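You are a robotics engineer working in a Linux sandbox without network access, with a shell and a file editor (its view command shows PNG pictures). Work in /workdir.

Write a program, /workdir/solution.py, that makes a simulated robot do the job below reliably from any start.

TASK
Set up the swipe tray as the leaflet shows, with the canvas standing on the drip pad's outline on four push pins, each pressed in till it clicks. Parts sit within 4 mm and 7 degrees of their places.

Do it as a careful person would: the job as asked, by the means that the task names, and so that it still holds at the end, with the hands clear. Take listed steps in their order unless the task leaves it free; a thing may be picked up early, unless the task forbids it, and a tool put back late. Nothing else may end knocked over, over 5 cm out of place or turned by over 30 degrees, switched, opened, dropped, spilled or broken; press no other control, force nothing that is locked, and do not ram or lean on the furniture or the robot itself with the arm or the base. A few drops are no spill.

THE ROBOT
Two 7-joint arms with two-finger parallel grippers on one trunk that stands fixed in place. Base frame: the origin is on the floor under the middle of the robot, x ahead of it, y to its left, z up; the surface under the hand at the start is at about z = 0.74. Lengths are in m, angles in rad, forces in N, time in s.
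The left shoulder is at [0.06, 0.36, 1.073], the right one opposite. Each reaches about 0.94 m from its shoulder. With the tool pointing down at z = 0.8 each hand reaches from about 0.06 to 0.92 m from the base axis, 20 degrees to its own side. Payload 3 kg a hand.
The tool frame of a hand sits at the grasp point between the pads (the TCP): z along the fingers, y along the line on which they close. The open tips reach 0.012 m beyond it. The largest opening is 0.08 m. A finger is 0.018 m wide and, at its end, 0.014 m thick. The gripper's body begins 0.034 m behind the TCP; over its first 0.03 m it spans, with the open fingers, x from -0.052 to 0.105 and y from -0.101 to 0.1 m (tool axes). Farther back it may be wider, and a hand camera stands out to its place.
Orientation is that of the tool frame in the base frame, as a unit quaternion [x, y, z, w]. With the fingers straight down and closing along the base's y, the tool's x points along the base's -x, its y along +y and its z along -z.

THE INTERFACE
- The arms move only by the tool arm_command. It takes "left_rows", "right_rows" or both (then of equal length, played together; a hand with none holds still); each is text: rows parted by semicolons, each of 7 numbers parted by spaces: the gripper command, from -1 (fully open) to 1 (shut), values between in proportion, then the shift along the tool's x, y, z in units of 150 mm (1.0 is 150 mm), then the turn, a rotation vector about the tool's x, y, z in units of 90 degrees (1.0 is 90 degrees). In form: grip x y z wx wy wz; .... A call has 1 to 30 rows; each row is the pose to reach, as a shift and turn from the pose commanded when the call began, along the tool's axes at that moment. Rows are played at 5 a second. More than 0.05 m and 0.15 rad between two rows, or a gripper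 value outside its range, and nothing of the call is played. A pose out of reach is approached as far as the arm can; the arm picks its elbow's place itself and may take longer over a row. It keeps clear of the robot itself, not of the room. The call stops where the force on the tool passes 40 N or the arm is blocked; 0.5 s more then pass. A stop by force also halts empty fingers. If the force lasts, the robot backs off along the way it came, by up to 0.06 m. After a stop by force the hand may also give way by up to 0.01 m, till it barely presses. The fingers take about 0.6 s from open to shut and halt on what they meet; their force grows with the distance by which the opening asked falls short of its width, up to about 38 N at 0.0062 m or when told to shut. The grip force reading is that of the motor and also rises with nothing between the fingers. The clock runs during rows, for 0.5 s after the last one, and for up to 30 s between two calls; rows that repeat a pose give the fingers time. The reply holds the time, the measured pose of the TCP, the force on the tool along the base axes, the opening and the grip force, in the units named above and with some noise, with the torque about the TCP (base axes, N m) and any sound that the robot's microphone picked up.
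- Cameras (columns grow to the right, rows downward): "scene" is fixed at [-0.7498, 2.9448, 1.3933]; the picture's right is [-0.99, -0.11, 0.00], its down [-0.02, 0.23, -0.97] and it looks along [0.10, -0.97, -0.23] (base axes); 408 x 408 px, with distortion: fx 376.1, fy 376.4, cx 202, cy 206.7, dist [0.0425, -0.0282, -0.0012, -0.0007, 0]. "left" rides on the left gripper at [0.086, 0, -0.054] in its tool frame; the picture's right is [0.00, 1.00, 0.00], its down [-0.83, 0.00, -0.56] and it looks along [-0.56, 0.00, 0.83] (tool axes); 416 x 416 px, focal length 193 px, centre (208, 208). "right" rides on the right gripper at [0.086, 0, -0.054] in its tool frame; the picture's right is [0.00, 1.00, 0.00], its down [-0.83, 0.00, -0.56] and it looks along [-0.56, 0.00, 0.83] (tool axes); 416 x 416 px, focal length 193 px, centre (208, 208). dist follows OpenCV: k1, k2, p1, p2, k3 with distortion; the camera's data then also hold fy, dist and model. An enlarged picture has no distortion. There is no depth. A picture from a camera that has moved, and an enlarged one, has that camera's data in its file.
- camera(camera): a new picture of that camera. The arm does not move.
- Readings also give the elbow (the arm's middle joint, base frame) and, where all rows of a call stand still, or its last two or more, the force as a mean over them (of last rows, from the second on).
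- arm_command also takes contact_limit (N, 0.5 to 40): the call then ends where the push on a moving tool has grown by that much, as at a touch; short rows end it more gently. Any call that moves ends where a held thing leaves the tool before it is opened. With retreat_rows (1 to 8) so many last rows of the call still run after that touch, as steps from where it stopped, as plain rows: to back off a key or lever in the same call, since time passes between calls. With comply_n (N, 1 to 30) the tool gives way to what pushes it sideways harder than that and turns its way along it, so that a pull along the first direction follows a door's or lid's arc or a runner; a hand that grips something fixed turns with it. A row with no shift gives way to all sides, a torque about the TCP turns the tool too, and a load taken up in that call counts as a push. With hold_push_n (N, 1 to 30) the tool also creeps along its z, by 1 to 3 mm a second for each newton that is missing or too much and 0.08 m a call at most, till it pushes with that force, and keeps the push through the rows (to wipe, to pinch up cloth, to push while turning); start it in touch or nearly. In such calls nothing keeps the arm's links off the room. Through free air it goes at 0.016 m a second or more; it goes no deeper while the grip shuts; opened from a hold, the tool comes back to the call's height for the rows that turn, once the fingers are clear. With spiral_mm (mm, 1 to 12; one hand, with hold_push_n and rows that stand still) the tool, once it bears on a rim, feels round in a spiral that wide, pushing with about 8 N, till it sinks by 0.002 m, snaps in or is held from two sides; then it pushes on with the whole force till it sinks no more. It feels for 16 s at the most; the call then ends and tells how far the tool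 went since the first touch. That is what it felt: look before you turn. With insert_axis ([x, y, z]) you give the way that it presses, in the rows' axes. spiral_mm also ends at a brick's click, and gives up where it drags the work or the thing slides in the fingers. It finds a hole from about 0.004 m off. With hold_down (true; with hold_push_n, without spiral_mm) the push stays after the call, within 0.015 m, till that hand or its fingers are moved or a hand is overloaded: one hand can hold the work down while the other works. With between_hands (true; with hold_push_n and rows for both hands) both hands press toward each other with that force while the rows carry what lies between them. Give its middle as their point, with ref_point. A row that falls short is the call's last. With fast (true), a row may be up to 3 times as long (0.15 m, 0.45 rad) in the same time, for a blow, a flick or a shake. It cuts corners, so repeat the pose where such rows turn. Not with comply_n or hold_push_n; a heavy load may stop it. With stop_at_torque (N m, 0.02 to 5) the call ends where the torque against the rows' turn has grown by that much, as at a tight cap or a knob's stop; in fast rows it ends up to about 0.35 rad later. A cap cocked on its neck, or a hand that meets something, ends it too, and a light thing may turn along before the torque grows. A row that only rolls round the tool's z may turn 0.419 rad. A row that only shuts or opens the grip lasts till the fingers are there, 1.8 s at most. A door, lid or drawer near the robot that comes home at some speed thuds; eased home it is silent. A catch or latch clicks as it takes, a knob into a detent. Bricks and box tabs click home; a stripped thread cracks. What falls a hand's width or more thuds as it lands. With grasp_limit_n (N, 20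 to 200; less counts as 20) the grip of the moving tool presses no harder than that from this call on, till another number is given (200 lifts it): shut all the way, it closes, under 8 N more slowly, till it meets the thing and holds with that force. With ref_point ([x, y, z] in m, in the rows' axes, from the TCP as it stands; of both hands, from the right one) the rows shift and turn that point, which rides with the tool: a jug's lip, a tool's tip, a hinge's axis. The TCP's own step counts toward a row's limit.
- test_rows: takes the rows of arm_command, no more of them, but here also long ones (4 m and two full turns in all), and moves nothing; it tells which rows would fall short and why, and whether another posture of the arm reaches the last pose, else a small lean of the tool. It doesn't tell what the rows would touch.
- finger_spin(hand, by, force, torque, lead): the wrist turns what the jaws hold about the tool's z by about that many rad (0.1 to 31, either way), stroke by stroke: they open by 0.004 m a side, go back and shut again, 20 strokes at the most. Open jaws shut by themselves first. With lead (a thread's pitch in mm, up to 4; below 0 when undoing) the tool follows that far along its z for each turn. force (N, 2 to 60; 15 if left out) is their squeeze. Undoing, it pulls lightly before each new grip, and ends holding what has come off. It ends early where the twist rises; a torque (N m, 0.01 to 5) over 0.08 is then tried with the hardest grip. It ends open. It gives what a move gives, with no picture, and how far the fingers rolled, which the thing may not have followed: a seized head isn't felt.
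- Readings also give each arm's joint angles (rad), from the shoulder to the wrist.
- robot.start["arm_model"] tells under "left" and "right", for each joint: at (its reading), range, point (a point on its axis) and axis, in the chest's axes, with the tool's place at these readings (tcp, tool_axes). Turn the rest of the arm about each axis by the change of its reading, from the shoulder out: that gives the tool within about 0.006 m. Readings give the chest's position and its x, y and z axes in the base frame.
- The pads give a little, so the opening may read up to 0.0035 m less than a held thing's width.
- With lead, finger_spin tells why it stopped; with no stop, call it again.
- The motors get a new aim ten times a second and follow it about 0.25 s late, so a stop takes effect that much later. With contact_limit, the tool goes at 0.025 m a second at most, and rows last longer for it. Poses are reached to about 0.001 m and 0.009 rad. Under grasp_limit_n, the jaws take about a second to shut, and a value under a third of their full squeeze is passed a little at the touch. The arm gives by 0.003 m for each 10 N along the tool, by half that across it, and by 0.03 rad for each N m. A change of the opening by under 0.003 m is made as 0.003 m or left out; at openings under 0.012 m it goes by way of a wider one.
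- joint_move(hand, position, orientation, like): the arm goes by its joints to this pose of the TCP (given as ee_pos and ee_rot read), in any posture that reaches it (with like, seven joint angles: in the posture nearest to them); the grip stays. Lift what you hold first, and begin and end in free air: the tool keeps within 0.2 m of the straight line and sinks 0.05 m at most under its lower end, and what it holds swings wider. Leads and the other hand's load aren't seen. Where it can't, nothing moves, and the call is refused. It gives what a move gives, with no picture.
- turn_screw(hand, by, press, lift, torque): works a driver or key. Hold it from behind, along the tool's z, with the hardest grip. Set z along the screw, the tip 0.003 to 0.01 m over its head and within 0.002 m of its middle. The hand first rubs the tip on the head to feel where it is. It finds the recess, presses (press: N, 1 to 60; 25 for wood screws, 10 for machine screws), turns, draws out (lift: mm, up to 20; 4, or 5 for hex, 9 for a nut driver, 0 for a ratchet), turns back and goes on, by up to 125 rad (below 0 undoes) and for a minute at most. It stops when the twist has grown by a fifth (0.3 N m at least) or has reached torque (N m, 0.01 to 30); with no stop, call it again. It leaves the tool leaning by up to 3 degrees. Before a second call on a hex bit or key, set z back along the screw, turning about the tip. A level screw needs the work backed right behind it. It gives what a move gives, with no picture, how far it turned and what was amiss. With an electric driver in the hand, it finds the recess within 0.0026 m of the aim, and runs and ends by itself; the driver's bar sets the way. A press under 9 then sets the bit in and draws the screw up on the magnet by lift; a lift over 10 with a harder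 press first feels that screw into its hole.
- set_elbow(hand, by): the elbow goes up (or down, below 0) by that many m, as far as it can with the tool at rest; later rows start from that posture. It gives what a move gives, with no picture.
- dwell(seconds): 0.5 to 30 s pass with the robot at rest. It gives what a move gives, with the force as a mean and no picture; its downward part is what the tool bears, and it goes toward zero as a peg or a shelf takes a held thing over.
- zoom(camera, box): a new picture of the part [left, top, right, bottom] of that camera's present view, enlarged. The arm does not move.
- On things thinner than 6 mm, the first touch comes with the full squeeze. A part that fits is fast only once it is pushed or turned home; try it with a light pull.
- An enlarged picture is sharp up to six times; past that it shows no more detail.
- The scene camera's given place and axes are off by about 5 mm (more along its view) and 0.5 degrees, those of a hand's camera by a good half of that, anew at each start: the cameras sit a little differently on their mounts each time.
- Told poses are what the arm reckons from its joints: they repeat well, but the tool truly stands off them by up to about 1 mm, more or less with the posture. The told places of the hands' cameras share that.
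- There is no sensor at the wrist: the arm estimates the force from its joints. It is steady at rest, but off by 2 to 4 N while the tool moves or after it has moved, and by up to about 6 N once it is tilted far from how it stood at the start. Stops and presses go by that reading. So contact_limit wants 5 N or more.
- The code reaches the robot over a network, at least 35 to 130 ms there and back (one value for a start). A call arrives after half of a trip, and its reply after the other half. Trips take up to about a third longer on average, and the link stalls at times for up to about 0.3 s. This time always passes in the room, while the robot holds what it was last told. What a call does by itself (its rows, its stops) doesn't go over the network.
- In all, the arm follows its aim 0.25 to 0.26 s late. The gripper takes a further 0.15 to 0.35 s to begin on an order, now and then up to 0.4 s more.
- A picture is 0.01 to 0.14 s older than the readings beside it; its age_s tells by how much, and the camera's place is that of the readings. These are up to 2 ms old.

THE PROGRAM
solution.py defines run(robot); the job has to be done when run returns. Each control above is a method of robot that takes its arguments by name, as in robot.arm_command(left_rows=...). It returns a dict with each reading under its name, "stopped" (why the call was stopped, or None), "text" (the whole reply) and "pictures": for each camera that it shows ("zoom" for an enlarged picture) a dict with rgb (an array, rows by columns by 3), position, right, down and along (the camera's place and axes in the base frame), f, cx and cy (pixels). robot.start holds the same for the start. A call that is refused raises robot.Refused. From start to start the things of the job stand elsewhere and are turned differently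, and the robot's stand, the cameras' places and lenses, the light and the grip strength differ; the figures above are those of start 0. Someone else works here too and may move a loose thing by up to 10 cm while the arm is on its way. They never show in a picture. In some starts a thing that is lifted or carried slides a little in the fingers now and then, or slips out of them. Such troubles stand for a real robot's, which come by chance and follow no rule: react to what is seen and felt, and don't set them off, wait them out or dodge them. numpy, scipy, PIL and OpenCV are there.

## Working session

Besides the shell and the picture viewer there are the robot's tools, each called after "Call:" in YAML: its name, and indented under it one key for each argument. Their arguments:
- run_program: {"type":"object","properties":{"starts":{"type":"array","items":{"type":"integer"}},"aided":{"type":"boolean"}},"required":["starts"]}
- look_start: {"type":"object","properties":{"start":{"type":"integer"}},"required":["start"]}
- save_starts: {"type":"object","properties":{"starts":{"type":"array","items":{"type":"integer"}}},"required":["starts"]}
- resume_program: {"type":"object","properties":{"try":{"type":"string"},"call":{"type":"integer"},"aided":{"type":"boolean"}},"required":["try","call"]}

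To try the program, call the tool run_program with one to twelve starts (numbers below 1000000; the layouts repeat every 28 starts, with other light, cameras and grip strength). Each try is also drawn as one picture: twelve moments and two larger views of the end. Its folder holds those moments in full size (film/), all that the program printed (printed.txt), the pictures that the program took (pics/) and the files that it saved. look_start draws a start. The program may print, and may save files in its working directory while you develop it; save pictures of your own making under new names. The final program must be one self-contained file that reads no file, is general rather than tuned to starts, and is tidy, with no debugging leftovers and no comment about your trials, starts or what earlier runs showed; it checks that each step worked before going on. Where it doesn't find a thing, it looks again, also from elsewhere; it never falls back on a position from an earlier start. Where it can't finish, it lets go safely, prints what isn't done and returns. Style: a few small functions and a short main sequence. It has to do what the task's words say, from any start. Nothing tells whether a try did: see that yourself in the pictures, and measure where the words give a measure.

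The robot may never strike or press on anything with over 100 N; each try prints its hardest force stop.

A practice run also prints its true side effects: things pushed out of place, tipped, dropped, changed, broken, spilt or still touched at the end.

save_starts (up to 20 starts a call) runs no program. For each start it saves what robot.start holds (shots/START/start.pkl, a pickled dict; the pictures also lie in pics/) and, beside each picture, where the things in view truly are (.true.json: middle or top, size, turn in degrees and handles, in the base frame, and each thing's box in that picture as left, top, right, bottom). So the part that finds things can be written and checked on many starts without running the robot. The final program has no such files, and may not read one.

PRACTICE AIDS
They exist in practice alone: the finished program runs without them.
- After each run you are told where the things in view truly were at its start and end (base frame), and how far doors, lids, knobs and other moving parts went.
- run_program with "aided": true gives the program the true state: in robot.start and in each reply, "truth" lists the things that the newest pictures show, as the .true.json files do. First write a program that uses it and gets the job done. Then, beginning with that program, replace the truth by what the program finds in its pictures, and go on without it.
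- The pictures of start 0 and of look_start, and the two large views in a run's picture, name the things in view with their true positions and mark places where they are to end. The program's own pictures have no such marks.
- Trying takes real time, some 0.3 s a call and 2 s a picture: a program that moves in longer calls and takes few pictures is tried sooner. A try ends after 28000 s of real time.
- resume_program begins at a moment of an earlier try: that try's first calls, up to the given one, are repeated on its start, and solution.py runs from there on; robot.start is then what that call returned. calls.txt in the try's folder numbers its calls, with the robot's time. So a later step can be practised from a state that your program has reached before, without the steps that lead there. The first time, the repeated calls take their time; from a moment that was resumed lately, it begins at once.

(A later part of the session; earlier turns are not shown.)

```bash
cd /workdir && cat dev/p8_steps.py dev/p9_main.py dev/p4b_ground.py
```

```text
# ---------------------------------------------------------------- the pins

def lay_canvas(scene):
    """Have the canvas lie face down on the pad, which bears all its corners."""
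    canvas = scene.find("canvas")
    seat = Seat(scene.board, canvas.model, turned(pose(mm(0, 0, 8.5)), (-90, 90)), lean=15)
    install(scene, canvas, seat, metres=0.012, degrees=8)
    return canvas


def push_till_click(arm, bottom):
    """Feel down toward a pose, push on until a click is heard or the force is high, then take the load off."""
    arm.clicked = False
    arm.move(bottom, step=0.002, contact_limit=12)
    note('feel', arm.tool[:3, 3] - bottom[:3, 3], arm.force / 1000)
    for _ in range(14):
        if arm.clicked or abs(arm.force[2]) > 32 or arm.move(shifted(arm.tool, -0.0015 * Z)):
            break
        note('   push', arm.tool[2, 3], arm.force / 1000)
    for _ in range(3):
        if abs(arm.force[2]) > 5:
            arm.move(shifted(arm.tool, abs(arm.force[2]) * 0.00027 * Z))
    note('   eased', arm.tool[2, 3] - bottom[2, 3], arm.force / 1000, arm.clicked)
    return arm.clicked


def press_in(scene, arm, goal):
    """Press the held pin into its hole, trying round about if it does not sink; then it belongs to the canvas."""
    canvas = scene.focus = scene.find("canvas")
    mouth = goal @ pose(mm(0, 0, -11.5))
    arm.reach(shifted(goal @ inverse(arm.hold), 0.035 * Z))
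    view = arm.zoom(mouth[:3, 3], 0.03)
    view.hide(apply(arm.held.frame, PIN.hull))
    home = shifted(goal @ inverse(arm.hold), confirm(HOLE, mouth, view, 0.6))
    for aside in (np.zeros(3), *ring(0.0017, 0, 6)[0]):
        arm.move(shifted(home, aside + 0.014 * Z))
        if push_till_click(arm, shifted(home, aside)) or arm.tool[2, 3] < home[2, 3] + 0.005:
            break
        arm.move(shifted(arm.tool, 0.005 * Z))
    else:
        raise Trouble("the pin does not find its hole")
    hole = min(HOLES, key=lambda hole: np.linalg.norm(apply(canvas.frame, mm(*hole, 20)) - goal[:3, 3]))
    if not arm.clicked:
        scene.unclicked.append(hole)
    scene.loose.remove(arm.held)
    scene.pinned = tuple(sorted((*scene.pinned, hole)))
    canvas.model = canvas_model(scene.pinned)


def press_home(scene, canvas, hole):
    """Press once more, with the shut fingers, on a pin that has not clicked."""
    arm, top = scene.left, apply(canvas.frame, mm(*hole, 31.5 + 11))
    arm.go(turned(pose(top + 0.02 * Z, DOWN), range(0, 360, 30)), scene.use(arm))
    arm.grip(0, grasp_limit_n=200)
    if push_till_click(arm, shifted(arm.tool, -0.02 * Z)) or arm.tool[2, 3] < top[2] + 0.001:
        scene.unclicked.remove(hole)
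    arm.reach(shifted(arm.tool, 0.05 * Z))


def pin_canvas(scene, count):
    """Press pins into the canvas until that many of them have clicked."""
    for _ in range(4):
        if len(scene.pinned) >= count and not scene.unclicked:
            return
        canvas = lay_canvas(scene)
        if scene.unclicked:
            press_home(scene, canvas, scene.unclicked[0])
        else:
            seats = [pose(mm(*hole, 20)) for hole in HOLES if hole not in scene.pinned]
            pin = min(scene.named("pin") or [scene.find("pin")], key=lambda pin: (near(pin.frame, scene.awkward), pin.tilt))
            install(scene, pin, Seat(canvas, PIN, seats, lean=13, put=press_in))
    raise Trouble("a pin does not click")


# ---------------------------------------------------------------- turning the canvas over
# All these frames and moves are in the board's frame.

CANVAS_PLACES = turned(pose(mm(0, 0, 31.5), DOWN), (-90, 90))
THICKNESS_GRIP = pose(mm(35.5, -95.5, 31.5), np.column_stack([-X, Z, Y]))
TO_HANDOVER = pose(mm(0, 0, 220), turn(Y, 145)) @ pose(mm(0, 0, -31.5))


def tipped(degrees):
    """The move that tips the standing canvas up about the far rim of its +y pins."""
    pivot = mm(0, 97.5, 1.15)
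    return pose(pivot * [1, 1, 0], turn(X, -degrees)) @ pose(-pivot)


def spatula_path():
    """Poses that lower the tipped canvas on the lower finger of the open hand and draw that out from under it."""
    path = []
    for degrees, pitch, along in np.linspace((15.8, 25, -3.5), (-0.5, 45, 6), 24):
        edge = apply(tipped(degrees), mm(35.5, -101.5, 23))
        axes = turn(X, -pitch) @ THICKNESS_GRIP[:3, :3]
        path.append(pose(edge - axes @ mm(0, -40, along), axes))
    return np.array(path + [shifted(path[-1], mm(0, -8 * k, 6 * k)) for k in (0.5, 1, 2, 3)])


def nearest(frames, frame):
    return min(frames, key=lambda other: angle(other[:3, 0], frame[:3, 0]))


def hand_over(scene, canvas):
    """The left hand lifts the canvas, and the right one takes it across its thickness."""
    left, right, board = scene.left, scene.right, scene.board.frame
    seat = Seat(scene.board, canvas.model, nearest(TO_HANDOVER @ CANVAS_PLACES, inverse(board) @ canvas.frame))
    far_bar = apply(inverse(board) @ canvas.frame, canvas.model.grasps[:, :3, 3])[:, 1] > 0.06
    cost, *grasp = plan(scene, left, canvas, seat, far_bar)
    if not np.isfinite(cost):
        raise Trouble("the canvas cannot be handed over")
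    pick(scene, left, canvas, *grasp)
    goal = seat.goals[0]
    left.go([goal @ inverse(left.hold)], scene.ground())
    weigh_up(left, oversee(scene, left) or [])
    take = canvas.frame @ inverse(goal) @ board @ TO_HANDOVER @ THICKNESS_GRIP
    right.grip(0.08)
    right.go([take @ pose(mm(0, 0, -80))], scene.floor(scene.loose + scene.set))
    right.reach(take, contact_limit=10)
    right.grip(0, grasp_limit_n=200)
    note('taken', right.width, left.force / 1000, right.force / 1000, right.posture / 1000)
    if not 0.012 < right.width < 0.02:
        right.grip(0.08)
        right.move(right.tool @ pose(mm(0, 0, -80)))
        raise Trouble("the right hand missed the canvas")
    right.take(canvas, canvas.frame)
    left.held = None
    left.grip(0.045)
    left.reach(left.tool @ pose(mm(0, 0, -40)), metres=0.015)
    left.move(shifted(left.tool, mm(0, 40, 50)))


def stand_up(scene, canvas):
    """Roll the canvas face up in the right hand and let it down onto its pins."""
    right = scene.right
    for doubted in (False, True):
        right.go([scene.board.frame @ pose(mm(0, 0, 160)) @ THICKNESS_GRIP], scene.use(right))
        views = oversee(scene, right)
        if views or doubted:
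            break
        follow_board(scene)
    weigh_up(right, views or [])
    board = scene.board.frame
    place = nearest(CANVAS_PLACES, inverse(board) @ canvas.frame)
    start = tipped(25) @ place @ inverse(right.hold)
    start[0, 3] = max(start[0, 3], THICKNESS_GRIP[0, 3])
    start, path = board @ start, board @ pose((start - THICKNESS_GRIP)[0, 3] * X) @ spatula_path()
    right.reach(shifted(start, 0.04 * Z))
    note('tipped', start, inverse(board @ tipped(25) @ THICKNESS_GRIP) @ start)
    right.move(start, step=0.004)
    note('feet', right.force / 1000)
    right.held, canvas.frame = None, board @ place
    right.play([right.tool] * 12, np.linspace(0.019, 0.08, 12).tolist())
    for part in (path[:12], path[12:24], path[24:]):
        stopped = right.play(part)
        note('spatula', stopped, right.force / 1000, right.tool[:3, 3] - part[-1][:3, 3])
    right.reach(shifted(right.tool, 0.1 * Z))


def nudge(scene, canvas, goal):
    """Push the side of the standing canvas that sticks out most back to its line, with both open fingers."""
    sides = [goal @ pose(mm(0, 0, -5.5), turn(Z, yaw)) @ pose(mm(half, 0, 0))
             for yaw, half in ((0, 101.5), (90, 76), (180, 101.5), (270, 76))]
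    outs = [apply(inverse(side) @ canvas.frame @ inverse(goal) @ side, mm((0, -50, 0), (0, 50, 0)))[:, 0].max()
            for side in sides]
    side, out = sides[np.argmax(outs)], max(outs)
    across = apply(inverse(side), canvas.place)[1]
    tools = np.array([side @ pose((out + 0.019, across, 0), turn(Z, yaw)) for yaw in (0, 180)])
    ground, scene.touched = scene.ground(), True
    for arm in scene.arms:
        costs, postures, _ = appraise(arm, ground, tools, 0.08)
        if np.isfinite(costs.min()):
            tool, way = tools[costs.argmin()], -side[:3, 0]
            arm.travel(shifted(tool, 0.05 * Z), postures[costs.argmin()], scene.use(arm))
            arm.grip(0.08)
            arm.reach(tool, contact_limit=10)
            arm.move(shifted(tool, (out + 0.01) * way), step=0.003, contact_limit=10)
            arm.move(shifted(arm.tool, -0.006 * way))
            canvas.frame = shifted(canvas.frame, 0.7 * out * way)
            return arm.reach(shifted(arm.tool, 0.05 * Z))
    raise Trouble("the canvas cannot be pushed to its place")


def stand_canvas(scene):
    """Have the canvas stand face up on the pad's outline."""
    canvas, right = scene.find("canvas"), scene.right
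    if canvas.tilt < 90 and not (right.held and abs(right.hold[1, 2]) > 0.9):
        hand_over(scene, lay_canvas(scene))
    if right.held:
        stand_up(scene, canvas)
    for pushes in range(10):
        views = [scene.mask(view) for view in inspect(scene, canvas)]
        frame, agreement = fit(BOARD, scene.board.frame, views, (3, 2, 1.5), LEVEL)
        note('outline', frame, agreement, frame[:3, 3] - scene.board.place, views=views, model=BOARD)
        if agreement < 0.45 or canvas.tilt < 90:
            raise Trouble("the canvas and its outline are not seen as they should be")
        seat = Seat(Thing("pad", PAD, frame), canvas.model, CANVAS_PLACES)
        if seat.bears(canvas, 0.003 if canvas in scene.set else 0.0018 + 0.00015 * pushes, 2):
            return scene.finish(canvas)
        nudge(scene, canvas, nearest(seat.goals, canvas.frame))
    raise Trouble("the canvas does not come to its place")


# ---------------------------------------------------------------- the whole job

def put_in(scene, name):
    """Have a pot, the card or the stylus sit in its place on the tray."""
    thing = scene.find(name)
    install(scene, thing, Seat(scene.board, thing.model, thing.model.seats, lean=95), degrees=8)
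    scene.finish(thing)


def get_ready(scene):
    scene.board.frame = spot_board(scene)
    find_leaflets(scene)
    scene.board.frame = midway(*[calibrate(scene, arm) for arm in scene.arms])
    find_leaflets(scene)
    survey(scene)


def regroup(scene, thorough):
    """After a mishap: lift the hands, look anew for the parts in question or else for all, and free the hands."""
    for arm in scene.arms:
        with contextlib.suppress(Trouble):
            arm.read(arm.robot.dwell(seconds=0.5))
        if not arm.held and arm.opening < 0.002:
            arm.grip(min(arm.width + 0.012, 0.08))
        if arm.tool[2, 3] < scene.at(0, 0, 130)[2]:
            arm.move(shifted(arm.tool, HOVER))
    scene.clutter = 0.13
    follow_board(scene)
    for thing in [scene.focus, scene.left.dropped, scene.right.dropped, *scene.loose * thorough]:
        scene.lose(thing)
    survey(scene)
    for arm in scene.arms:
        if arm.held and arm.held.name != "canvas":
            lay_off(scene, arm)


def withdraw(scene):
    """Set down whatever is still held, and take both hands away."""
    for arm in scene.arms:
        with contextlib.suppress(Trouble, arm.robot.Refused):
            if arm.held:
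                arm.move(shifted(arm.tool, (scene.board.place - arm.tool[:3, 3]) * Z), contact_limit=7)
                arm.held = None
                arm.grip(min(arm.width + 0.015, 0.08))
                arm.move(shifted(arm.tool, HOVER))
        with contextlib.suppress(Trouble, arm.robot.Refused):
            scene.park(arm)


def persist(scene, step, *arguments):
    """Do a step, starting afresh after each mishap; tells whether it was done."""
    for attempt in range(10):
        try:
            if attempt and step is not get_ready:
                regroup(scene, thorough=attempt % 3 == 0)
            step(scene, *arguments)
            return True
        except (Trouble, scene.left.robot.Refused) as trouble:
            print(f"Trying again: {trouble}.")
    return False


STEPS = {"finding the parts": (get_ready,),
         **{f"pressing in pin {count}": (pin_canvas, count) for count in range(1, len(HOLES) + 1)},
         "standing the canvas on its outline": (stand_canvas,),
         "checking the board's place": (follow_board,),
         **{f"setting the {name}": (put_in, name) for name in TRAY_PARTS}}


def work(scene):
    """Do the steps in their order, then go over them again until all is found in place; gives those not done."""
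    names = list(STEPS)
    for _ in range(4):
        scene.touched = False
        for number, name in enumerate(names):
            if not persist(scene, *STEPS[name]):
                return names[number:]
        if not scene.touched:
            return []
        names = list(STEPS)[1:]
    return ["the last check"]


def run(robot):
    robot = Counted(robot)
    scene = Scene(robot)
    undone = work(scene)
    withdraw(scene)
    print(f"Not done: {', '.join(undone)}." if undone else "The swipe tray is set up.")


# ---------------------------------------------------------------- room to move

@functools.cache
def hand_points(opening):
    fingers, body = hand_blocks(opening)
    return skin_of(fingers, 0.004), skin_of(body, 0.01)


def carried(frames, points):
    return points @ frames[:, :3, :3].transpose(0, 2, 1) + frames[:, None, :3, 3]


def opening_for(width, margin):
    return np.minimum(width + (1.5 * margin + 4) / 1000, 0.08)


class Ground:
    """A map of the height of all things, in cells of 1 mm, widened by several margins (mm)."""
    CORNER, SIZE = np.array([0.0, -1.0]), np.array([1300, 2000])

    def __init__(self, things, table, edge):
        self.table, self.edge, heights = table, edge, np.full(self.SIZE, table, np.float32)
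        for thing in things:
            points = apply(thing.frame, thing.model.skin).astype(np.float32)
            np.maximum.at(heights, self.cells(points), points[:, 2])
        self.layers = {}
        for margin in range(1, 17):
            shape = cv2.MORPH_RECT if margin % 2 else cv2.MORPH_CROSS
            heights = cv2.dilate(heights, cv2.getStructuringElement(shape, (3, 3)))
            if margin in (2, 4, 8, 16):
                self.layers[margin] = heights

    def cells(self, points):
        cells = np.clip(((points[..., :2] - self.CORNER) * 1000).astype(int), 0, self.SIZE - 1)
        return cells[..., 0], cells[..., 1]

    def height(self, points, margin=2):
        return self.layers[margin][self.cells(points)]

    def clears(self, points, margin, above):
        return (points[..., 2] > self.height(points, margin) + above).all(-1)

    def room(self, tools, widths):
        """For each pose of a hand round a thing that wide: the margin left to its fingers, 0 if none."""
        fingers, body = hand_points(0)
        sides = np.sign(fingers[:, 1:2]) / 2
        room = np.zeros(len(tools), int)
        for trying in np.array_split(np.arange(len(tools)), len(tools) // 500 + 1):
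            for margin in (2, 4, 8):
                spread = opening_for(widths[trying], margin)[:, None] * tools[trying, :3, 1]
                trying = trying[self.clears(carried(tools[trying], fingers) + sides * spread[:, None], margin, 0.0015)]
                trying = trying[self.clears(carried(tools[trying], body), 2 * margin, margin / 500)]
                room[trying] = margin
        return room
```

```bash
cd /workdir && cat dev/p4_arm.py; cat dev/st.py dev/vw.py dev/dbg.py dev/x_once.py dev/x_drop.py dev/rs.sh
```

```text
# ---------------------------------------------------------------- the arms

HIGH_POSTURE = np.array([0, 0, 0, 1.9, 0, 1.2, 0])


class Chain:
    """The kinematics of one arm, for many postures at once."""

    def __init__(self, model, chest):
        self.zero = np.array(model["at"])
        self.low, self.high = np.array(model["range"]).T
        self.low[3] = 0.55
        self.points = np.array(model["point"]) + chest
        self.axes = unit(model["axis"])
        axes = Rotation.from_matrix(np.array(model["tool_axes"]).T).as_matrix()
        self.tool = pose(np.array(model["tcp"]) + chest, axes)

    def forward(self, postures):
        """The tool's poses, and a point on each joint's axis with that axis."""
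        frame = np.tile(np.eye(4), (len(postures), 1, 1))
        points, axes = [], []
        for point, axis, by in zip(self.points, self.axes, (postures - self.zero).T):
            points.append(frame[:, :3, :3] @ point + frame[:, :3, 3])
            axes.append(frame[:, :3, :3] @ axis)
            cross = np.cross(np.eye(3), axis)
            joint = np.tile(np.eye(4), (len(postures), 1, 1))
            joint[:, :3, :3] += np.sin(by)[:, None, None] * cross + (1 - np.cos(by))[:, None, None] * (cross @ cross)
            joint[:, :3, 3] = point - joint[:, :3, :3] @ point
            frame = frame @ joint
        return frame @ self.tool, np.stack(points, 1), np.stack(axes, 1)

    def solve(self, goals, seeds, steps=40):
        """Postures for the goal poses, found from the seeds, and whether each reaches its goal."""
        postures = np.array(seeds, float)
        middle, half = (self.low + self.high) / 2, (self.high - self.low) / 2
        for left in range(steps, -1, -1):
            tools, points, axes = self.forward(postures)
            spin = Rotation.from_matrix(goals[..., :3, :3] @ tools[:, :3, :3].transpose(0, 2, 1)).as_rotvec()
            error = np.concatenate([goals[..., :3, 3] - tools[:, :3, 3], 0.3 * spin], 1)
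            if not left:
                return postures, np.linalg.norm(error, axis=1) < 0.001
            jacobian = np.concatenate([np.cross(axes, tools[:, None, :3, 3] - points), 0.3 * axes], 2)
            ease = -0.25 * ((postures - middle) / half) ** 7 * (left > 3)
            error -= np.einsum("nji,nj->ni", jacobian, ease)
            weights = np.linalg.solve(jacobian.transpose(0, 2, 1) @ jacobian + 2e-4 * np.eye(6), error[..., None])
            change = (jacobian @ weights)[..., 0] + ease
            change /= np.maximum(1, np.abs(change).max(1, keepdims=True) / 0.35)
            postures = np.clip(postures + change, self.low + 0.08, self.high - 0.08)


class Arm:
    """One arm with its gripper and camera, moved in base coordinates."""

    def __init__(self, robot, side):
        self.robot, self.side, self.sign = robot, side, 1 if side == "left" else -1
        self.chain = Chain(robot.start["arm_model"][side], np.array(robot.start["chest position"]))
        self.mount, self.balance = np.eye(4), 1
        self.opening = 0.08
        self.held = self.hold = self.dropped = None
        self.clicked = False
        self.read(robot.start)
        self.camera = inverse(self.tool) @ View(robot.start["pictures"][side], self.mount).told

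    def read(self, reply):
        self.clicked |= "snap" in reply["text"] or "click" in reply["text"]
        axes = Rotation.from_quat(reply[self.side + "_ee_rot"]).as_matrix()
        self.tool = pose(reply[self.side + "_ee_pos"], axes)
        self.width = reply[self.side + "_grip_width"]
        self.force = np.array(reply[self.side + "_wrist_force"])
        self.posture = np.array(reply[self.side + "_joint angles"])
        if self.held:
            self.held.frame = self.tool @ self.hold
            if self.width < 0.002 or "left the tool" in reply["text"]:
                note('SLIP', self.held.name, self.held.frame, self.tool)
                self.dropped, self.held = self.held, None
                raise Trouble(f"the {self.dropped.name} has slipped out")
        return reply["stopped"]

    def rows(self, poses, openings=None):
        openings = [self.opening] * len(poses) if openings is None else openings
        scale = np.repeat([0.15, np.pi / 2], 3)
        rows = [[1 - opening / 0.04, *(untwist(inverse(self.tool) @ frame) / scale)]
                for frame, opening in zip(poses, openings)]
        return "; ".join(" ".join(f"{value:.5f}" for value in row) for row in rows)

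    def play(self, poses, openings=None, **options):
        """Run through the poses; tells why the arm was stopped, if it was."""
        openings = [self.opening] * len(poses) if openings is None else openings
        for first in range(0, len(poses), 30):
            part = slice(first, first + 30)
            rows = self.rows(poses[part], openings[part])
            self.opening = openings[part][-1]
            stopped = self.read(self.robot.arm_command(**{self.side + "_rows": rows}, **options))
            if stopped:
                return stopped
        return None

    def move(self, goal, step=0.04, **options):
        return self.play(between(self.tool, goal, step), **options)

    def grip(self, opening, **options):
        self.play([self.tool], [opening], **options)
        return self.width

    def take(self, thing, frame):
        """Note that a thing rides in the fingers, now at that frame."""
        self.held, self.hold, thing.frame = thing, inverse(self.tool) @ frame, frame

    def swing(self, goal, posture, halvings=2):
        """Go by the joints to a pose in that posture; a way that is refused is tried in halves."""
        quaternion = Rotation.from_matrix(goal[:3, :3]).as_quat()
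        try:
            self.read(self.robot.joint_move(hand=self.side, position=goal[:3, 3].tolist(),
                                            orientation=quaternion.tolist(), like=posture.tolist()))
        except self.robot.Refused:
            if not halvings:
                return self.reach(goal, metres=0.02)
            half = (self.posture + posture) / 2
            self.swing(self.chain.forward(half[None])[0][0], half, halvings - 1)
            self.swing(goal, posture, halvings - 1)

    def zoom(self, point, radius):
        """An enlarged picture of a ball round a point."""
        local = apply(inverse(self.tool @ self.camera @ self.mount), point)
        depth = max(local[2], 0.02)
        half = int(np.clip(193 * radius * np.linalg.norm(local) / depth ** 2, 35, 208))
        u, v = np.clip(208 + 193 * local[:2] / depth, half, 416 - half).astype(int).tolist()
        reply = self.robot.zoom(camera=self.side, box=[u - half, v - half, u + half, v + half])
        view = View(reply["pictures"]["zoom"], self.mount, self.balance)
        view.hide_hand(self.tool, self.width)
        return view

    def aimed(self, point, distance, yaw, lean):
        """The tool's pose that sees a point clear of the fingers, the line of sight leaning by lean."""
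        axes = turn(Z, yaw) @ turn(Y, 17 - lean) @ DOWN
        sight = turn(Z, yaw) @ turn(Y, -lean) @ -Z
        return pose(point - distance * sight - axes @ self.camera[:3, 3], axes)

    def postures(self, goals, ground):
        """The easiest posture for each goal and its cost, which is endless where there is none."""
        seeds = np.array([self.posture] + [[0, 0, 0, 2, 0, 1, roll] for roll in (-2.6, -0.8, 1)])
        found, reached = self.chain.solve(np.repeat(goals, len(seeds), 0), np.tile(seeds, (len(goals), 1)))
        strain = (2 * found - self.chain.low - self.chain.high) / (self.chain.high - self.chain.low)
        costs = 2 * (strain ** 12).sum(1) + 0.3 * (found[:, [2, 4]] ** 2).sum(1) ** 0.5
        costs += 0.1 * np.linalg.norm(found - self.posture, axis=1)
        costs = np.where(reached & ground.clears(self.links(found), 8, 0.008), costs, np.inf).reshape(len(goals), -1)
        return found.reshape(len(goals), -1, 7)[np.arange(len(goals)), costs.argmin(1)], costs.min(1)

    def links(self, postures):
        """Points round the forearm and the wrist."""
        joints = self.chain.forward(postures)[1]
        centres = np.linspace(joints[:, 3], joints[:, 4], 6, axis=1)
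        ball = 0.07 * unit(grid(*[(-1, 0, 1)] * 3))
        return (centres[:, :, None] + ball).reshape(len(postures), -1, 3)

    def bulk(self):
        """Points all over the hand and what it holds."""
        load = apply(self.hold, self.held.model.shell) if self.held else np.zeros((0, 3))
        return np.concatenate([*hand_points(round(self.width, 2)), load])

    def go(self, goals, ground, efforts=0):
        """Travel to the handiest of the goals."""
        goals = np.array(goals)
        postures, costs = self.postures(goals, ground)
        costs = np.where(ground.clears(carried(goals, self.bulk()), 2, 0), costs + efforts, np.inf)
        if not np.isfinite(costs.min()):
            raise OutOfReach(f"the {self.side} arm does not reach that far")
        self.travel(goals[costs.argmin()], postures[costs.argmin()], ground)

    def crossing(self, ends, postures, ground):
        """The two ends of a way, raised until the arm can swing between them over all things; None if it cannot."""
        ends, postures = np.array(ends), np.array(postures)
        for level in ends[:, 2, 3].min() + mm(0, 20, 45, 80, 130, 190, 260, 340):
            raised = np.array([shifted(end, max(level - end[2, 3], 0) * Z) for end in ends])
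            found, reached = self.chain.solve(raised, postures)
            reached &= raised[:, 2, 3] > ends[:, 2, 3]
            ends[reached], postures[reached] = raised[reached], found[reached]
            way = np.linspace(*postures, 40)
            swept = np.concatenate([carried(self.chain.forward(way)[0], self.bulk()), self.links(way)], 1)
            if ground.clears(swept, 16, 0.016).all():
                return ends, postures[1]
        return None

    def travel(self, goal, posture, ground):
        """Go to the goal over the top of all things: up, across by the joints, and down."""
        for halts in ([], [HIGH_POSTURE]):
            postures = np.array([self.posture, *halts, posture])
            ends = [self.tool, *self.chain.forward(postures)[0][1:-1], goal]
            legs = [self.crossing(ends[k:k + 2], postures[k:k + 2], ground) for k in range(len(ends) - 1)]
            if all(legs):
                break
        else:
            raise OutOfReach(f"the {self.side} arm finds no free way")
        for (start, end), posture in legs:
            self.reach(start, metres=0.02)
            self.swing(end, posture)
        self.reach(goal)

    def skimming(self, tools, ground):
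        """The heights at which these poses let the hand and its load pass closely over all things."""
        points = carried(tools, self.bulk())
        return tools[:, 2, 3] + (ground.height(points, 8) - points[..., 2]).max(1) + 0.008 + self.held.model.radius / 10

    def hovering(self, tool, ground):
        return shifted(tool, (self.skimming(tool[None], ground)[0] - tool[2, 3]) * Z)

    def low_way(self, goal, posture, ground, via):
        """The harm that a fall could do on a low way by a via point, and the way's poses and rough postures."""
        corners = np.array([self.tool[:3, 3], via, goal[:3, 3]])
        marks = np.r_[0, np.cumsum(np.linalg.norm(np.diff(corners, axis=0), axis=1) + 1e-6)]
        spins = Rotation.from_matrix(self.chain.forward(np.linspace(self.posture, posture, 11))[0][:, :3, :3])
        count = int(max(marks[-1] / 0.01, 160 * (spins[:-1].inv() * spins[1:]).magnitude().max())) + 2
        postures = np.linspace(self.posture, posture, count)
        tools = self.chain.forward(postures)[0]
        tools[0], tools[-1] = self.tool, goal
        tools[:, :3, 3] = np.transpose([np.interp(np.linspace(0, marks[-1], count), marks, along) for along in corners.T])
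        ramps = 0.008 * np.maximum(np.abs(np.arange(count) - np.arange(count)[:, None]) - 1, 0)
        tools[:, 2, 3] = (self.skimming(tools, ground) - ramps).max(1)
        load = carried(tools @ self.hold, self.held.model.hull)
        falls = load[..., 2].min(1) - ground.height(load).mean(1)
        brink = np.exp(-np.maximum(load[..., 0].mean(1) - ground.edge, 0) / 0.06)
        return np.sum((falls + 0.01) ** 2 * (1 + 5 * brink)) + 0.01 * marks[-1], tools, postures

    def carry(self, goal, posture, ground):
        """Take the load to just above its goal, low over the table and away from its edge, where a fall does least."""
        start, way = self.tool[:3, 3], goal[:3, 3] - self.tool[:3, 3]
        vias = [start + part * way + aside * unit(np.cross(way, Z))
                for part, aside in grid((0.2, 0.5, 0.8), mm(*range(-160, 161, 40)))]
        hover = self.hovering(goal, ground)
        for _, tools, postures in sorted((self.low_way(goal, posture, ground, via) for via in vias), key=lambda w: w[0])[:8]:
            postures, reached = self.chain.solve(tools, postures, steps=15)
            if reached.all() and ground.clears(self.links(postures), 8, 0.008).all():
                self.reach(tools[0])
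                halts = [tools[0], *tools[2:-1:2], tools[-1], hover]
                note('carry', len(tools), np.array([tools[:, 2, 3].min(), tools[:, 2, 3].max(), goal[2, 3], hover[2, 3]]))
                if self.play([row for pair in zip(halts, halts[1:]) for row in between(*pair, degrees=8.4)]):
                    raise Trouble(f"the {self.side} hand has met something on its way")
                break
        if apart(self.tool, hover, 0.01, 5):
            note('carry by joints', self.tool, hover)
            self.travel(hover, posture, ground)

    def reach(self, goal, metres=0.003, **options):
        """Move straight to the goal, which has to be reached."""
        for _ in range(2):
            if apart(self.tool, goal, 0.002, 0.9) and self.move(goal, **options):
                break
        if apart(self.tool, goal, metres, 750 * metres):
            raise Trouble(f"the {self.side} hand was held up")
"""saved states offline"""
from dev.vw import *
import dev.vw as W
_src=open('/workdir/dev/dbg.py').read(); exec(_src[_src.index('def load_state'):],vars(W))
def state(run,call=None,step=None):
    d=glob.glob(f'/workdir/runs/{run}*')[0]
    if step: call=[int(l.split()[0][1:]) for l in open(d+'/log.txt') if 'STEP '+step in l][0]
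    return W.load_state(None,pickle.load(open(d+'/s%04d.pkl'%call,'rb')))
def why(ground,tools,widths):
    fingers,body=hand_points(0); sides=np.sign(fingers[:,1:2])/2
    leans,c=leaning(tools); ok=np.isfinite(c)&(leans<70); tools,widths=tools[ok],widths[ok]
    spread=opening_for(widths,2)[:,None]*tools[:,:3,1]
    f=ground.clears(carried(tools,fingers)+sides*spread[:,None],2,0.0015); b=ground.clears(carried(tools,body),4,0.004)
    return len(tools),int(f.sum()),int(b.sum()),int((f&b).sum())
import sys,glob,json,pickle,os,time
for _f in sorted(glob.glob('/workdir/dev/p[0-9]*.py')): exec(compile(open(_f).read(),_f,'exec'))
np.set_printoptions(precision=4,suppress=True,linewidth=200)
def mk(d):
    v=View.__new__(View); v.trust=10; v.screen=None; v.__dict__.update(d); v.rgb=v.rgb.astype(np.float32); v.blurred={}; v.free=d.get('free',np.ones(v.rgb.shape[:2],np.uint8)); return v
def load(path,mount=np.eye(4)):
    c=json.load(open(path[:-4]+'.json')); c['rgb']=cv2.imread(path)[:,:,::-1].copy(); return View(c,mount)
def rect(v,O,ex,ey,xr,yr,res,grid=0.01):
    xs=np.arange(xr[0],xr[1],res); ys=np.arange(yr[0],yr[1],res)
    P=np.array(O)+xs[None,:,None]*np.array(ex)+ys[:,None,None]*np.array(ey)
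    uv=v.pixels(P).astype(np.float32)
    im=cv2.remap(np.ascontiguousarray(v.rgb[:,:,::-1]).astype(np.uint8),uv[...,0],uv[...,1],cv2.INTER_CUBIC)
    if grid:
        o=im.copy()
        for k in range(int(np.ceil(xr[0]/grid)),int(np.floor(xr[1]/grid))+1):
            x=int(round((k*grid-xr[0])/res)); cv2.line(o,(x,0),(x,len(ys)),(0,0,255) if k%5==0 else (255,255,0),1); cv2.putText(im,'%g'%round(k*grid*1000),(x+1,10),0,0.3,(255,0,255))
        for k in range(int(np.ceil(yr[0]/grid)),int(np.floor(yr[1]/grid))+1):
            y=int(round((k*grid-yr[0])/res)); cv2.line(o,(0,y),(len(xs),y),(0,0,255) if k%5==0 else (255,255,0),1); cv2.putText(im,'%g'%round(k*grid*1000),(0,y-1),0,0.3,(255,0,255))
        im=cv2.addWeighted(im,0.8,o,0.2,0)
    return im
def bgr(v): return np.ascontiguousarray(v.rgb[:,:,::-1]).astype(np.uint8)
def dots(im,uv,col=(0,0,255),k=1):
    for u,v in np.asarray(uv).reshape(-1,2):
        u,v=int(round((u+.5)*k-.5)),int(round((v+.5)*k-.5))
        if 0<=u<im.shape[1] and 0<=v<im.shape[0]: im[v,u]=col
    return im
def sheet(ims,n=4,path='/tmp/a.png',size=None,flip=False):
    ims=[i[::-1,::-1] if flip else i for i in ims]
    if size: ims=[cv2.resize(i,(size,size),interpolation=cv2.INTER_AREA) for i in ims]
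    h=max(i.shape[0] for i in ims); w=max(i.shape[1] for i in ims)
    ims=[np.pad(i,((0,h-i.shape[0]),(0,w-i.shape[1]),(0,0))) for i in ims]
    while len(ims)%n: ims.append(ims[0]*0)
    cv2.imwrite(path,np.vstack([np.hstack(ims[i:i+n]) for i in range(0,len(ims),n)]))

def draw(v,model,frame,im=None,col=(0,0,255),k=1):
    im=cv2.resize(bgr(v),None,fx=k,fy=k) if im is None else im
    for i,(p,n,c,w) in enumerate(model.edges(frame,v,True)): dots(im,v.pixels(p),col if i==0 else (255,0,255),k)
    return im
def big(v,m,f,k=2,half=None,fine=True):
    im=cv2.resize(bgr(v),None,fx=k,fy=k,interpolation=cv2.INTER_CUBIC)
    for i,(pp,n,cu,w) in enumerate(m.edges(f,v,fine)):
        for u in np.clip((v.pixels(pp)+.5)*k-.5,-9999,9999): cv2.circle(im,tuple(np.round(u).astype(int).tolist()),1,(0,0,255) if i==0 else (255,0,255),-1 if k>2 else 1)
    if half:
        c=np.clip((v.pixels(f[:3,3])*k).astype(int),half,int(416*k)-half); im=im[c[1]-half:c[1]+half,c[0]-half:c[0]+half]
    return im
def note(*a,**k): pass
def stored(run,k):
    d=pickle.load(open(glob.glob(f'/workdir/runs/{run}*')[0]+'/v%03d.pkl'%k,'rb')); d['views']=[mk(v) for v in d['views']]; m=d['model']; d['model']=canvas_model(m) if isinstance(m,tuple) else canvas_model(tuple(HOLES)) if m is None and 'canvas' in d['args'] else {**globals(),**POTS}.get(m) if m and m[0]!='_' else None; return d
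def show(run,ks,n=5,size=380):
    ims=[]
    for k in ks:
        d=stored(run,k)
        for v in d['views']:
            im=(big(v,d['model'],d['frame'],2) if d['model'] else cv2.resize(bgr(v),None,fx=2,fy=2))
            im=im[::-1,::-1].copy(); cv2.putText(im,'%d %s'%(k,d['args'][0]),(8,40),0,1.3,(0,255,255),3); ims.append(im)
    sheet(ims,n,size=size)


# ---- debugging aids
import pickle, time
np.set_printoptions(precision=4, suppress=True, linewidth=200)
LOG = open('log.txt', 'w')
STORE = []
CALLS = [0]
TRUE = []
def against(name, *frames):
    if not TRUE or not TRUE[0]: return ''
    key = name.replace(' pot', ' paint pot'); c = [t for t in TRUE[0] if key in t['name'] and 'holder' not in t['name']]
    if not c: return 'unseen'
    mid = lambda f: apply(f, [0, 0, -0.005 * (name == 'pin')])
    TRUE[1:] = [frames]
    t = min(c, key=lambda t: np.linalg.norm(np.array(t['centre']) - mid(frames[0])))
    return 'ERR ' + ' '.join(str(np.round((mid(f) - t['centre']) * 1000, 1).tolist()) for f in frames) + ' tilt %s/' % t.get('tilt') + '/'.join('%.1f' % angle(f[:3, 2], Z) for f in frames)
def note(*args, views=(), model=None, frame=None, truth=None):
    if truth: args = (*args, against(*truth))
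    out = []
    for a in args:
        if isinstance(a, np.ndarray) and a.shape == (4, 4):
            if frame is None: frame = a
            out.append('[%.1f %.1f %.1f | tilt %.1f dir %.1f yaw %.1f]' % (*(a[:3, 3] * 1000), angle(a[:3, 2], Z), np.degrees(np.arctan2(a[1, 2], a[0, 2])), heading(a)))
        elif isinstance(a, np.ndarray): out.append(str(np.round(a * 1000, 1).tolist()))
        elif isinstance(a, float): out.append('%.4g' % a)
        else: out.append(str(a))
    tag = ''
    if views:
        tag = '#%d' % len(STORE)
        name = [k for k, v in {**globals(), **POTS}.items() if v is model and v is not None] or ([tuple(tuple(np.round(s.at[:2] * 1000, 1).tolist()) for s in model.solids[1:])] if model else [])
        STORE.append(dict(truth=TRUE[:1], frames=truth[1:] if truth else None, args=out, frame=frame, model=name[0] if name else None, views=[dict(vars(v), rgb=np.clip(v.rgb, 0, 255).astype(np.uint8), blurred={}, screen=None) for v in views]))
        pickle.dump(STORE[-1], open('v%03d.pkl' % (len(STORE) - 1), 'wb')); STORE[-1] = None
    print('c%d' % CALLS[0], *out, tag, file=LOG, flush=True)
class Counted:
    def __init__(self, robot): self.robot = robot; self.start = robot.start; self.Refused = robot.Refused; self.TRUTH = [robot.start.get('truth')]
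    def __getattr__(self, name):
        def call(**k):
            CALLS[0] += 1
            try: r = getattr(self.robot, name)(**k)
            except self.Refused as e:
                note('   REFUSED', name, str(e)[:200]); raise
            if r.get('truth') and r.get('pictures'): TRUE[:] = [r['truth']]
            extra = [l for l in r['text'].split('\n') if l and l != 'taken' and 'cx and cy' not in l and not l.startswith(('head pan', 'stops so', 'left', 'right', 'chest', 'time', 'pictures'))]
            if extra: note('   ', name, [e[:70] for e in extra])
            return r
        return call

def save_state(scene):
    things = scene.loose + scene.set
    state = dict(board=scene.board.frame, leaflets=[t.frame for t in scene.leaflets], loose=[(t.name, t.frame) for t in scene.loose], set=[(t.name, t.frame) for t in scene.set],
                 plain={k: getattr(scene, k) for k in ('pinned', 'unclicked', 'empty', 'spurned', 'awkward', 'lost_at', 'clutter', 'touched')},
                 arms=[dict({k: v for k, v in vars(a).items() if k not in ('robot', 'chain', 'held', 'dropped')}, dropped=None, chain=vars(a.chain), held=things.index(a.held) if a.held in things else None) for a in scene.arms])
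    pickle.dump(state, open('s%04d.pkl' % CALLS[0], 'wb'))
def load_state(robot, state):
    scene = Scene.__new__(Scene); vars(scene).update(state['plain']); scene.focus = None; vars(scene).setdefault('awkward', []); vars(scene).setdefault('lost_at', {})
    model = lambda n: {**POTS, 'card': CARD, 'stylus': STYLUS, 'pin': PIN}.get(n) or canvas_model(scene.pinned)
    scene.board = Thing('board', BOARD, state['board']); scene.leaflets = [Thing('leaflet', LEAFLET, f) for f in state['leaflets']]
    scene.loose, scene.set = [[Thing(n, model(n), f) for n, f in state[k]] for k in ('loose', 'set')]
    arms = []
    for d in state['arms']:
        a = Arm.__new__(Arm); vars(a).update(d); a.robot = robot; a.chain = Chain.__new__(Chain); vars(a.chain).update(d['chain'])
        a.held = None if d['held'] is None else (scene.loose + scene.set)[d['held']]; arms.append(a)
    scene.arms = scene.left, scene.right = arms
    return scene

def persist(scene, step, *arguments):
    for attempt in range(TRIES):
        try:
            if attempt and step is not get_ready:
                regroup(scene, thorough=attempt % 3 == 0)
            note('STEP', step.__name__, *arguments, attempt, time.process_time())
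            save_state(scene)
            step(scene, *arguments)
            return True
        except (Trouble, scene.left.robot.Refused) as trouble:
            import traceback
            note('TROUBLE', trouble, ' < '.join('%s:%d' % (f.name, f.lineno) for f in traceback.extract_tb(trouble.__traceback__)[::-1]))
    return False
TRIES = 8


# ---- fault injection for testing recovery: let go on the way
DROP = np.random.default_rng()
_play, _swing = Arm.play, Arm.swing
def let_fall(self):
    note('INJECTED DROP', self.held.name, self.held.frame)
    thing, self.held = self.held, None
    self.grip(min(self.width + 0.03, 0.08))
    self.dropped = thing
    raise Trouble('injected drop')
def play(self, poses, openings=None, **options):
    import sys
    kind = self.held and self.held.name.split()[-1]
    if self.held and sys._getframe(1).f_code.co_name == 'carry' and DROP.random() < DROP_RATE.get(kind, 0):
        DROP_RATE[kind] *= DECAY
        _play(self, poses[:DROP.integers(1, len(poses) + 1)])
        let_fall(self)
    return _play(self, poses, openings, **options)
def swing(self, goal, posture, halvings=2):
    if self.held and self.held.name == 'canvas' and DROP.random() < DROP_RATE.get(self.side, 0):
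        DROP_RATE[self.side] = 0
        part = self.posture + DROP.uniform(0.1, 1) * (posture - self.posture)
        _swing(self, self.chain.forward(part[None])[0][0], part)
        let_fall(self)
    return _swing(self, goal, posture, halvings)
Arm.play, Arm.swing = play, swing
DECAY = 0.25
DROP_RATE = dict(pin=0, pot=0.6, card=1, stylus=1, canvas=0, left=0, right=0)
#!/bin/sh
# rs.sh RUN CALL 'python statements using scene' : build a solution that resumes from a saved state
cd /workdir; python3 - "$@" <<'P'
import sys,glob,base64
run,call,code=sys.argv[1:4]
b=base64.b64encode(open(glob.glob(f'runs/{run}*')[0]+'/s%04d.pkl'%int(call),'rb').read())
open('/tmp/x_resume.py','w').write(f'''
def run(robot):
    import base64
    robot = Counted(robot); CALLS[0] = {call}
    scene = load_state(robot, pickle.loads(base64.b64decode({b!r})))
'''+''.join('    '+l+'\n' for l in code.split('\n')))
P
dev/b.sh dev/x_once.py /tmp/x_resume.py
```

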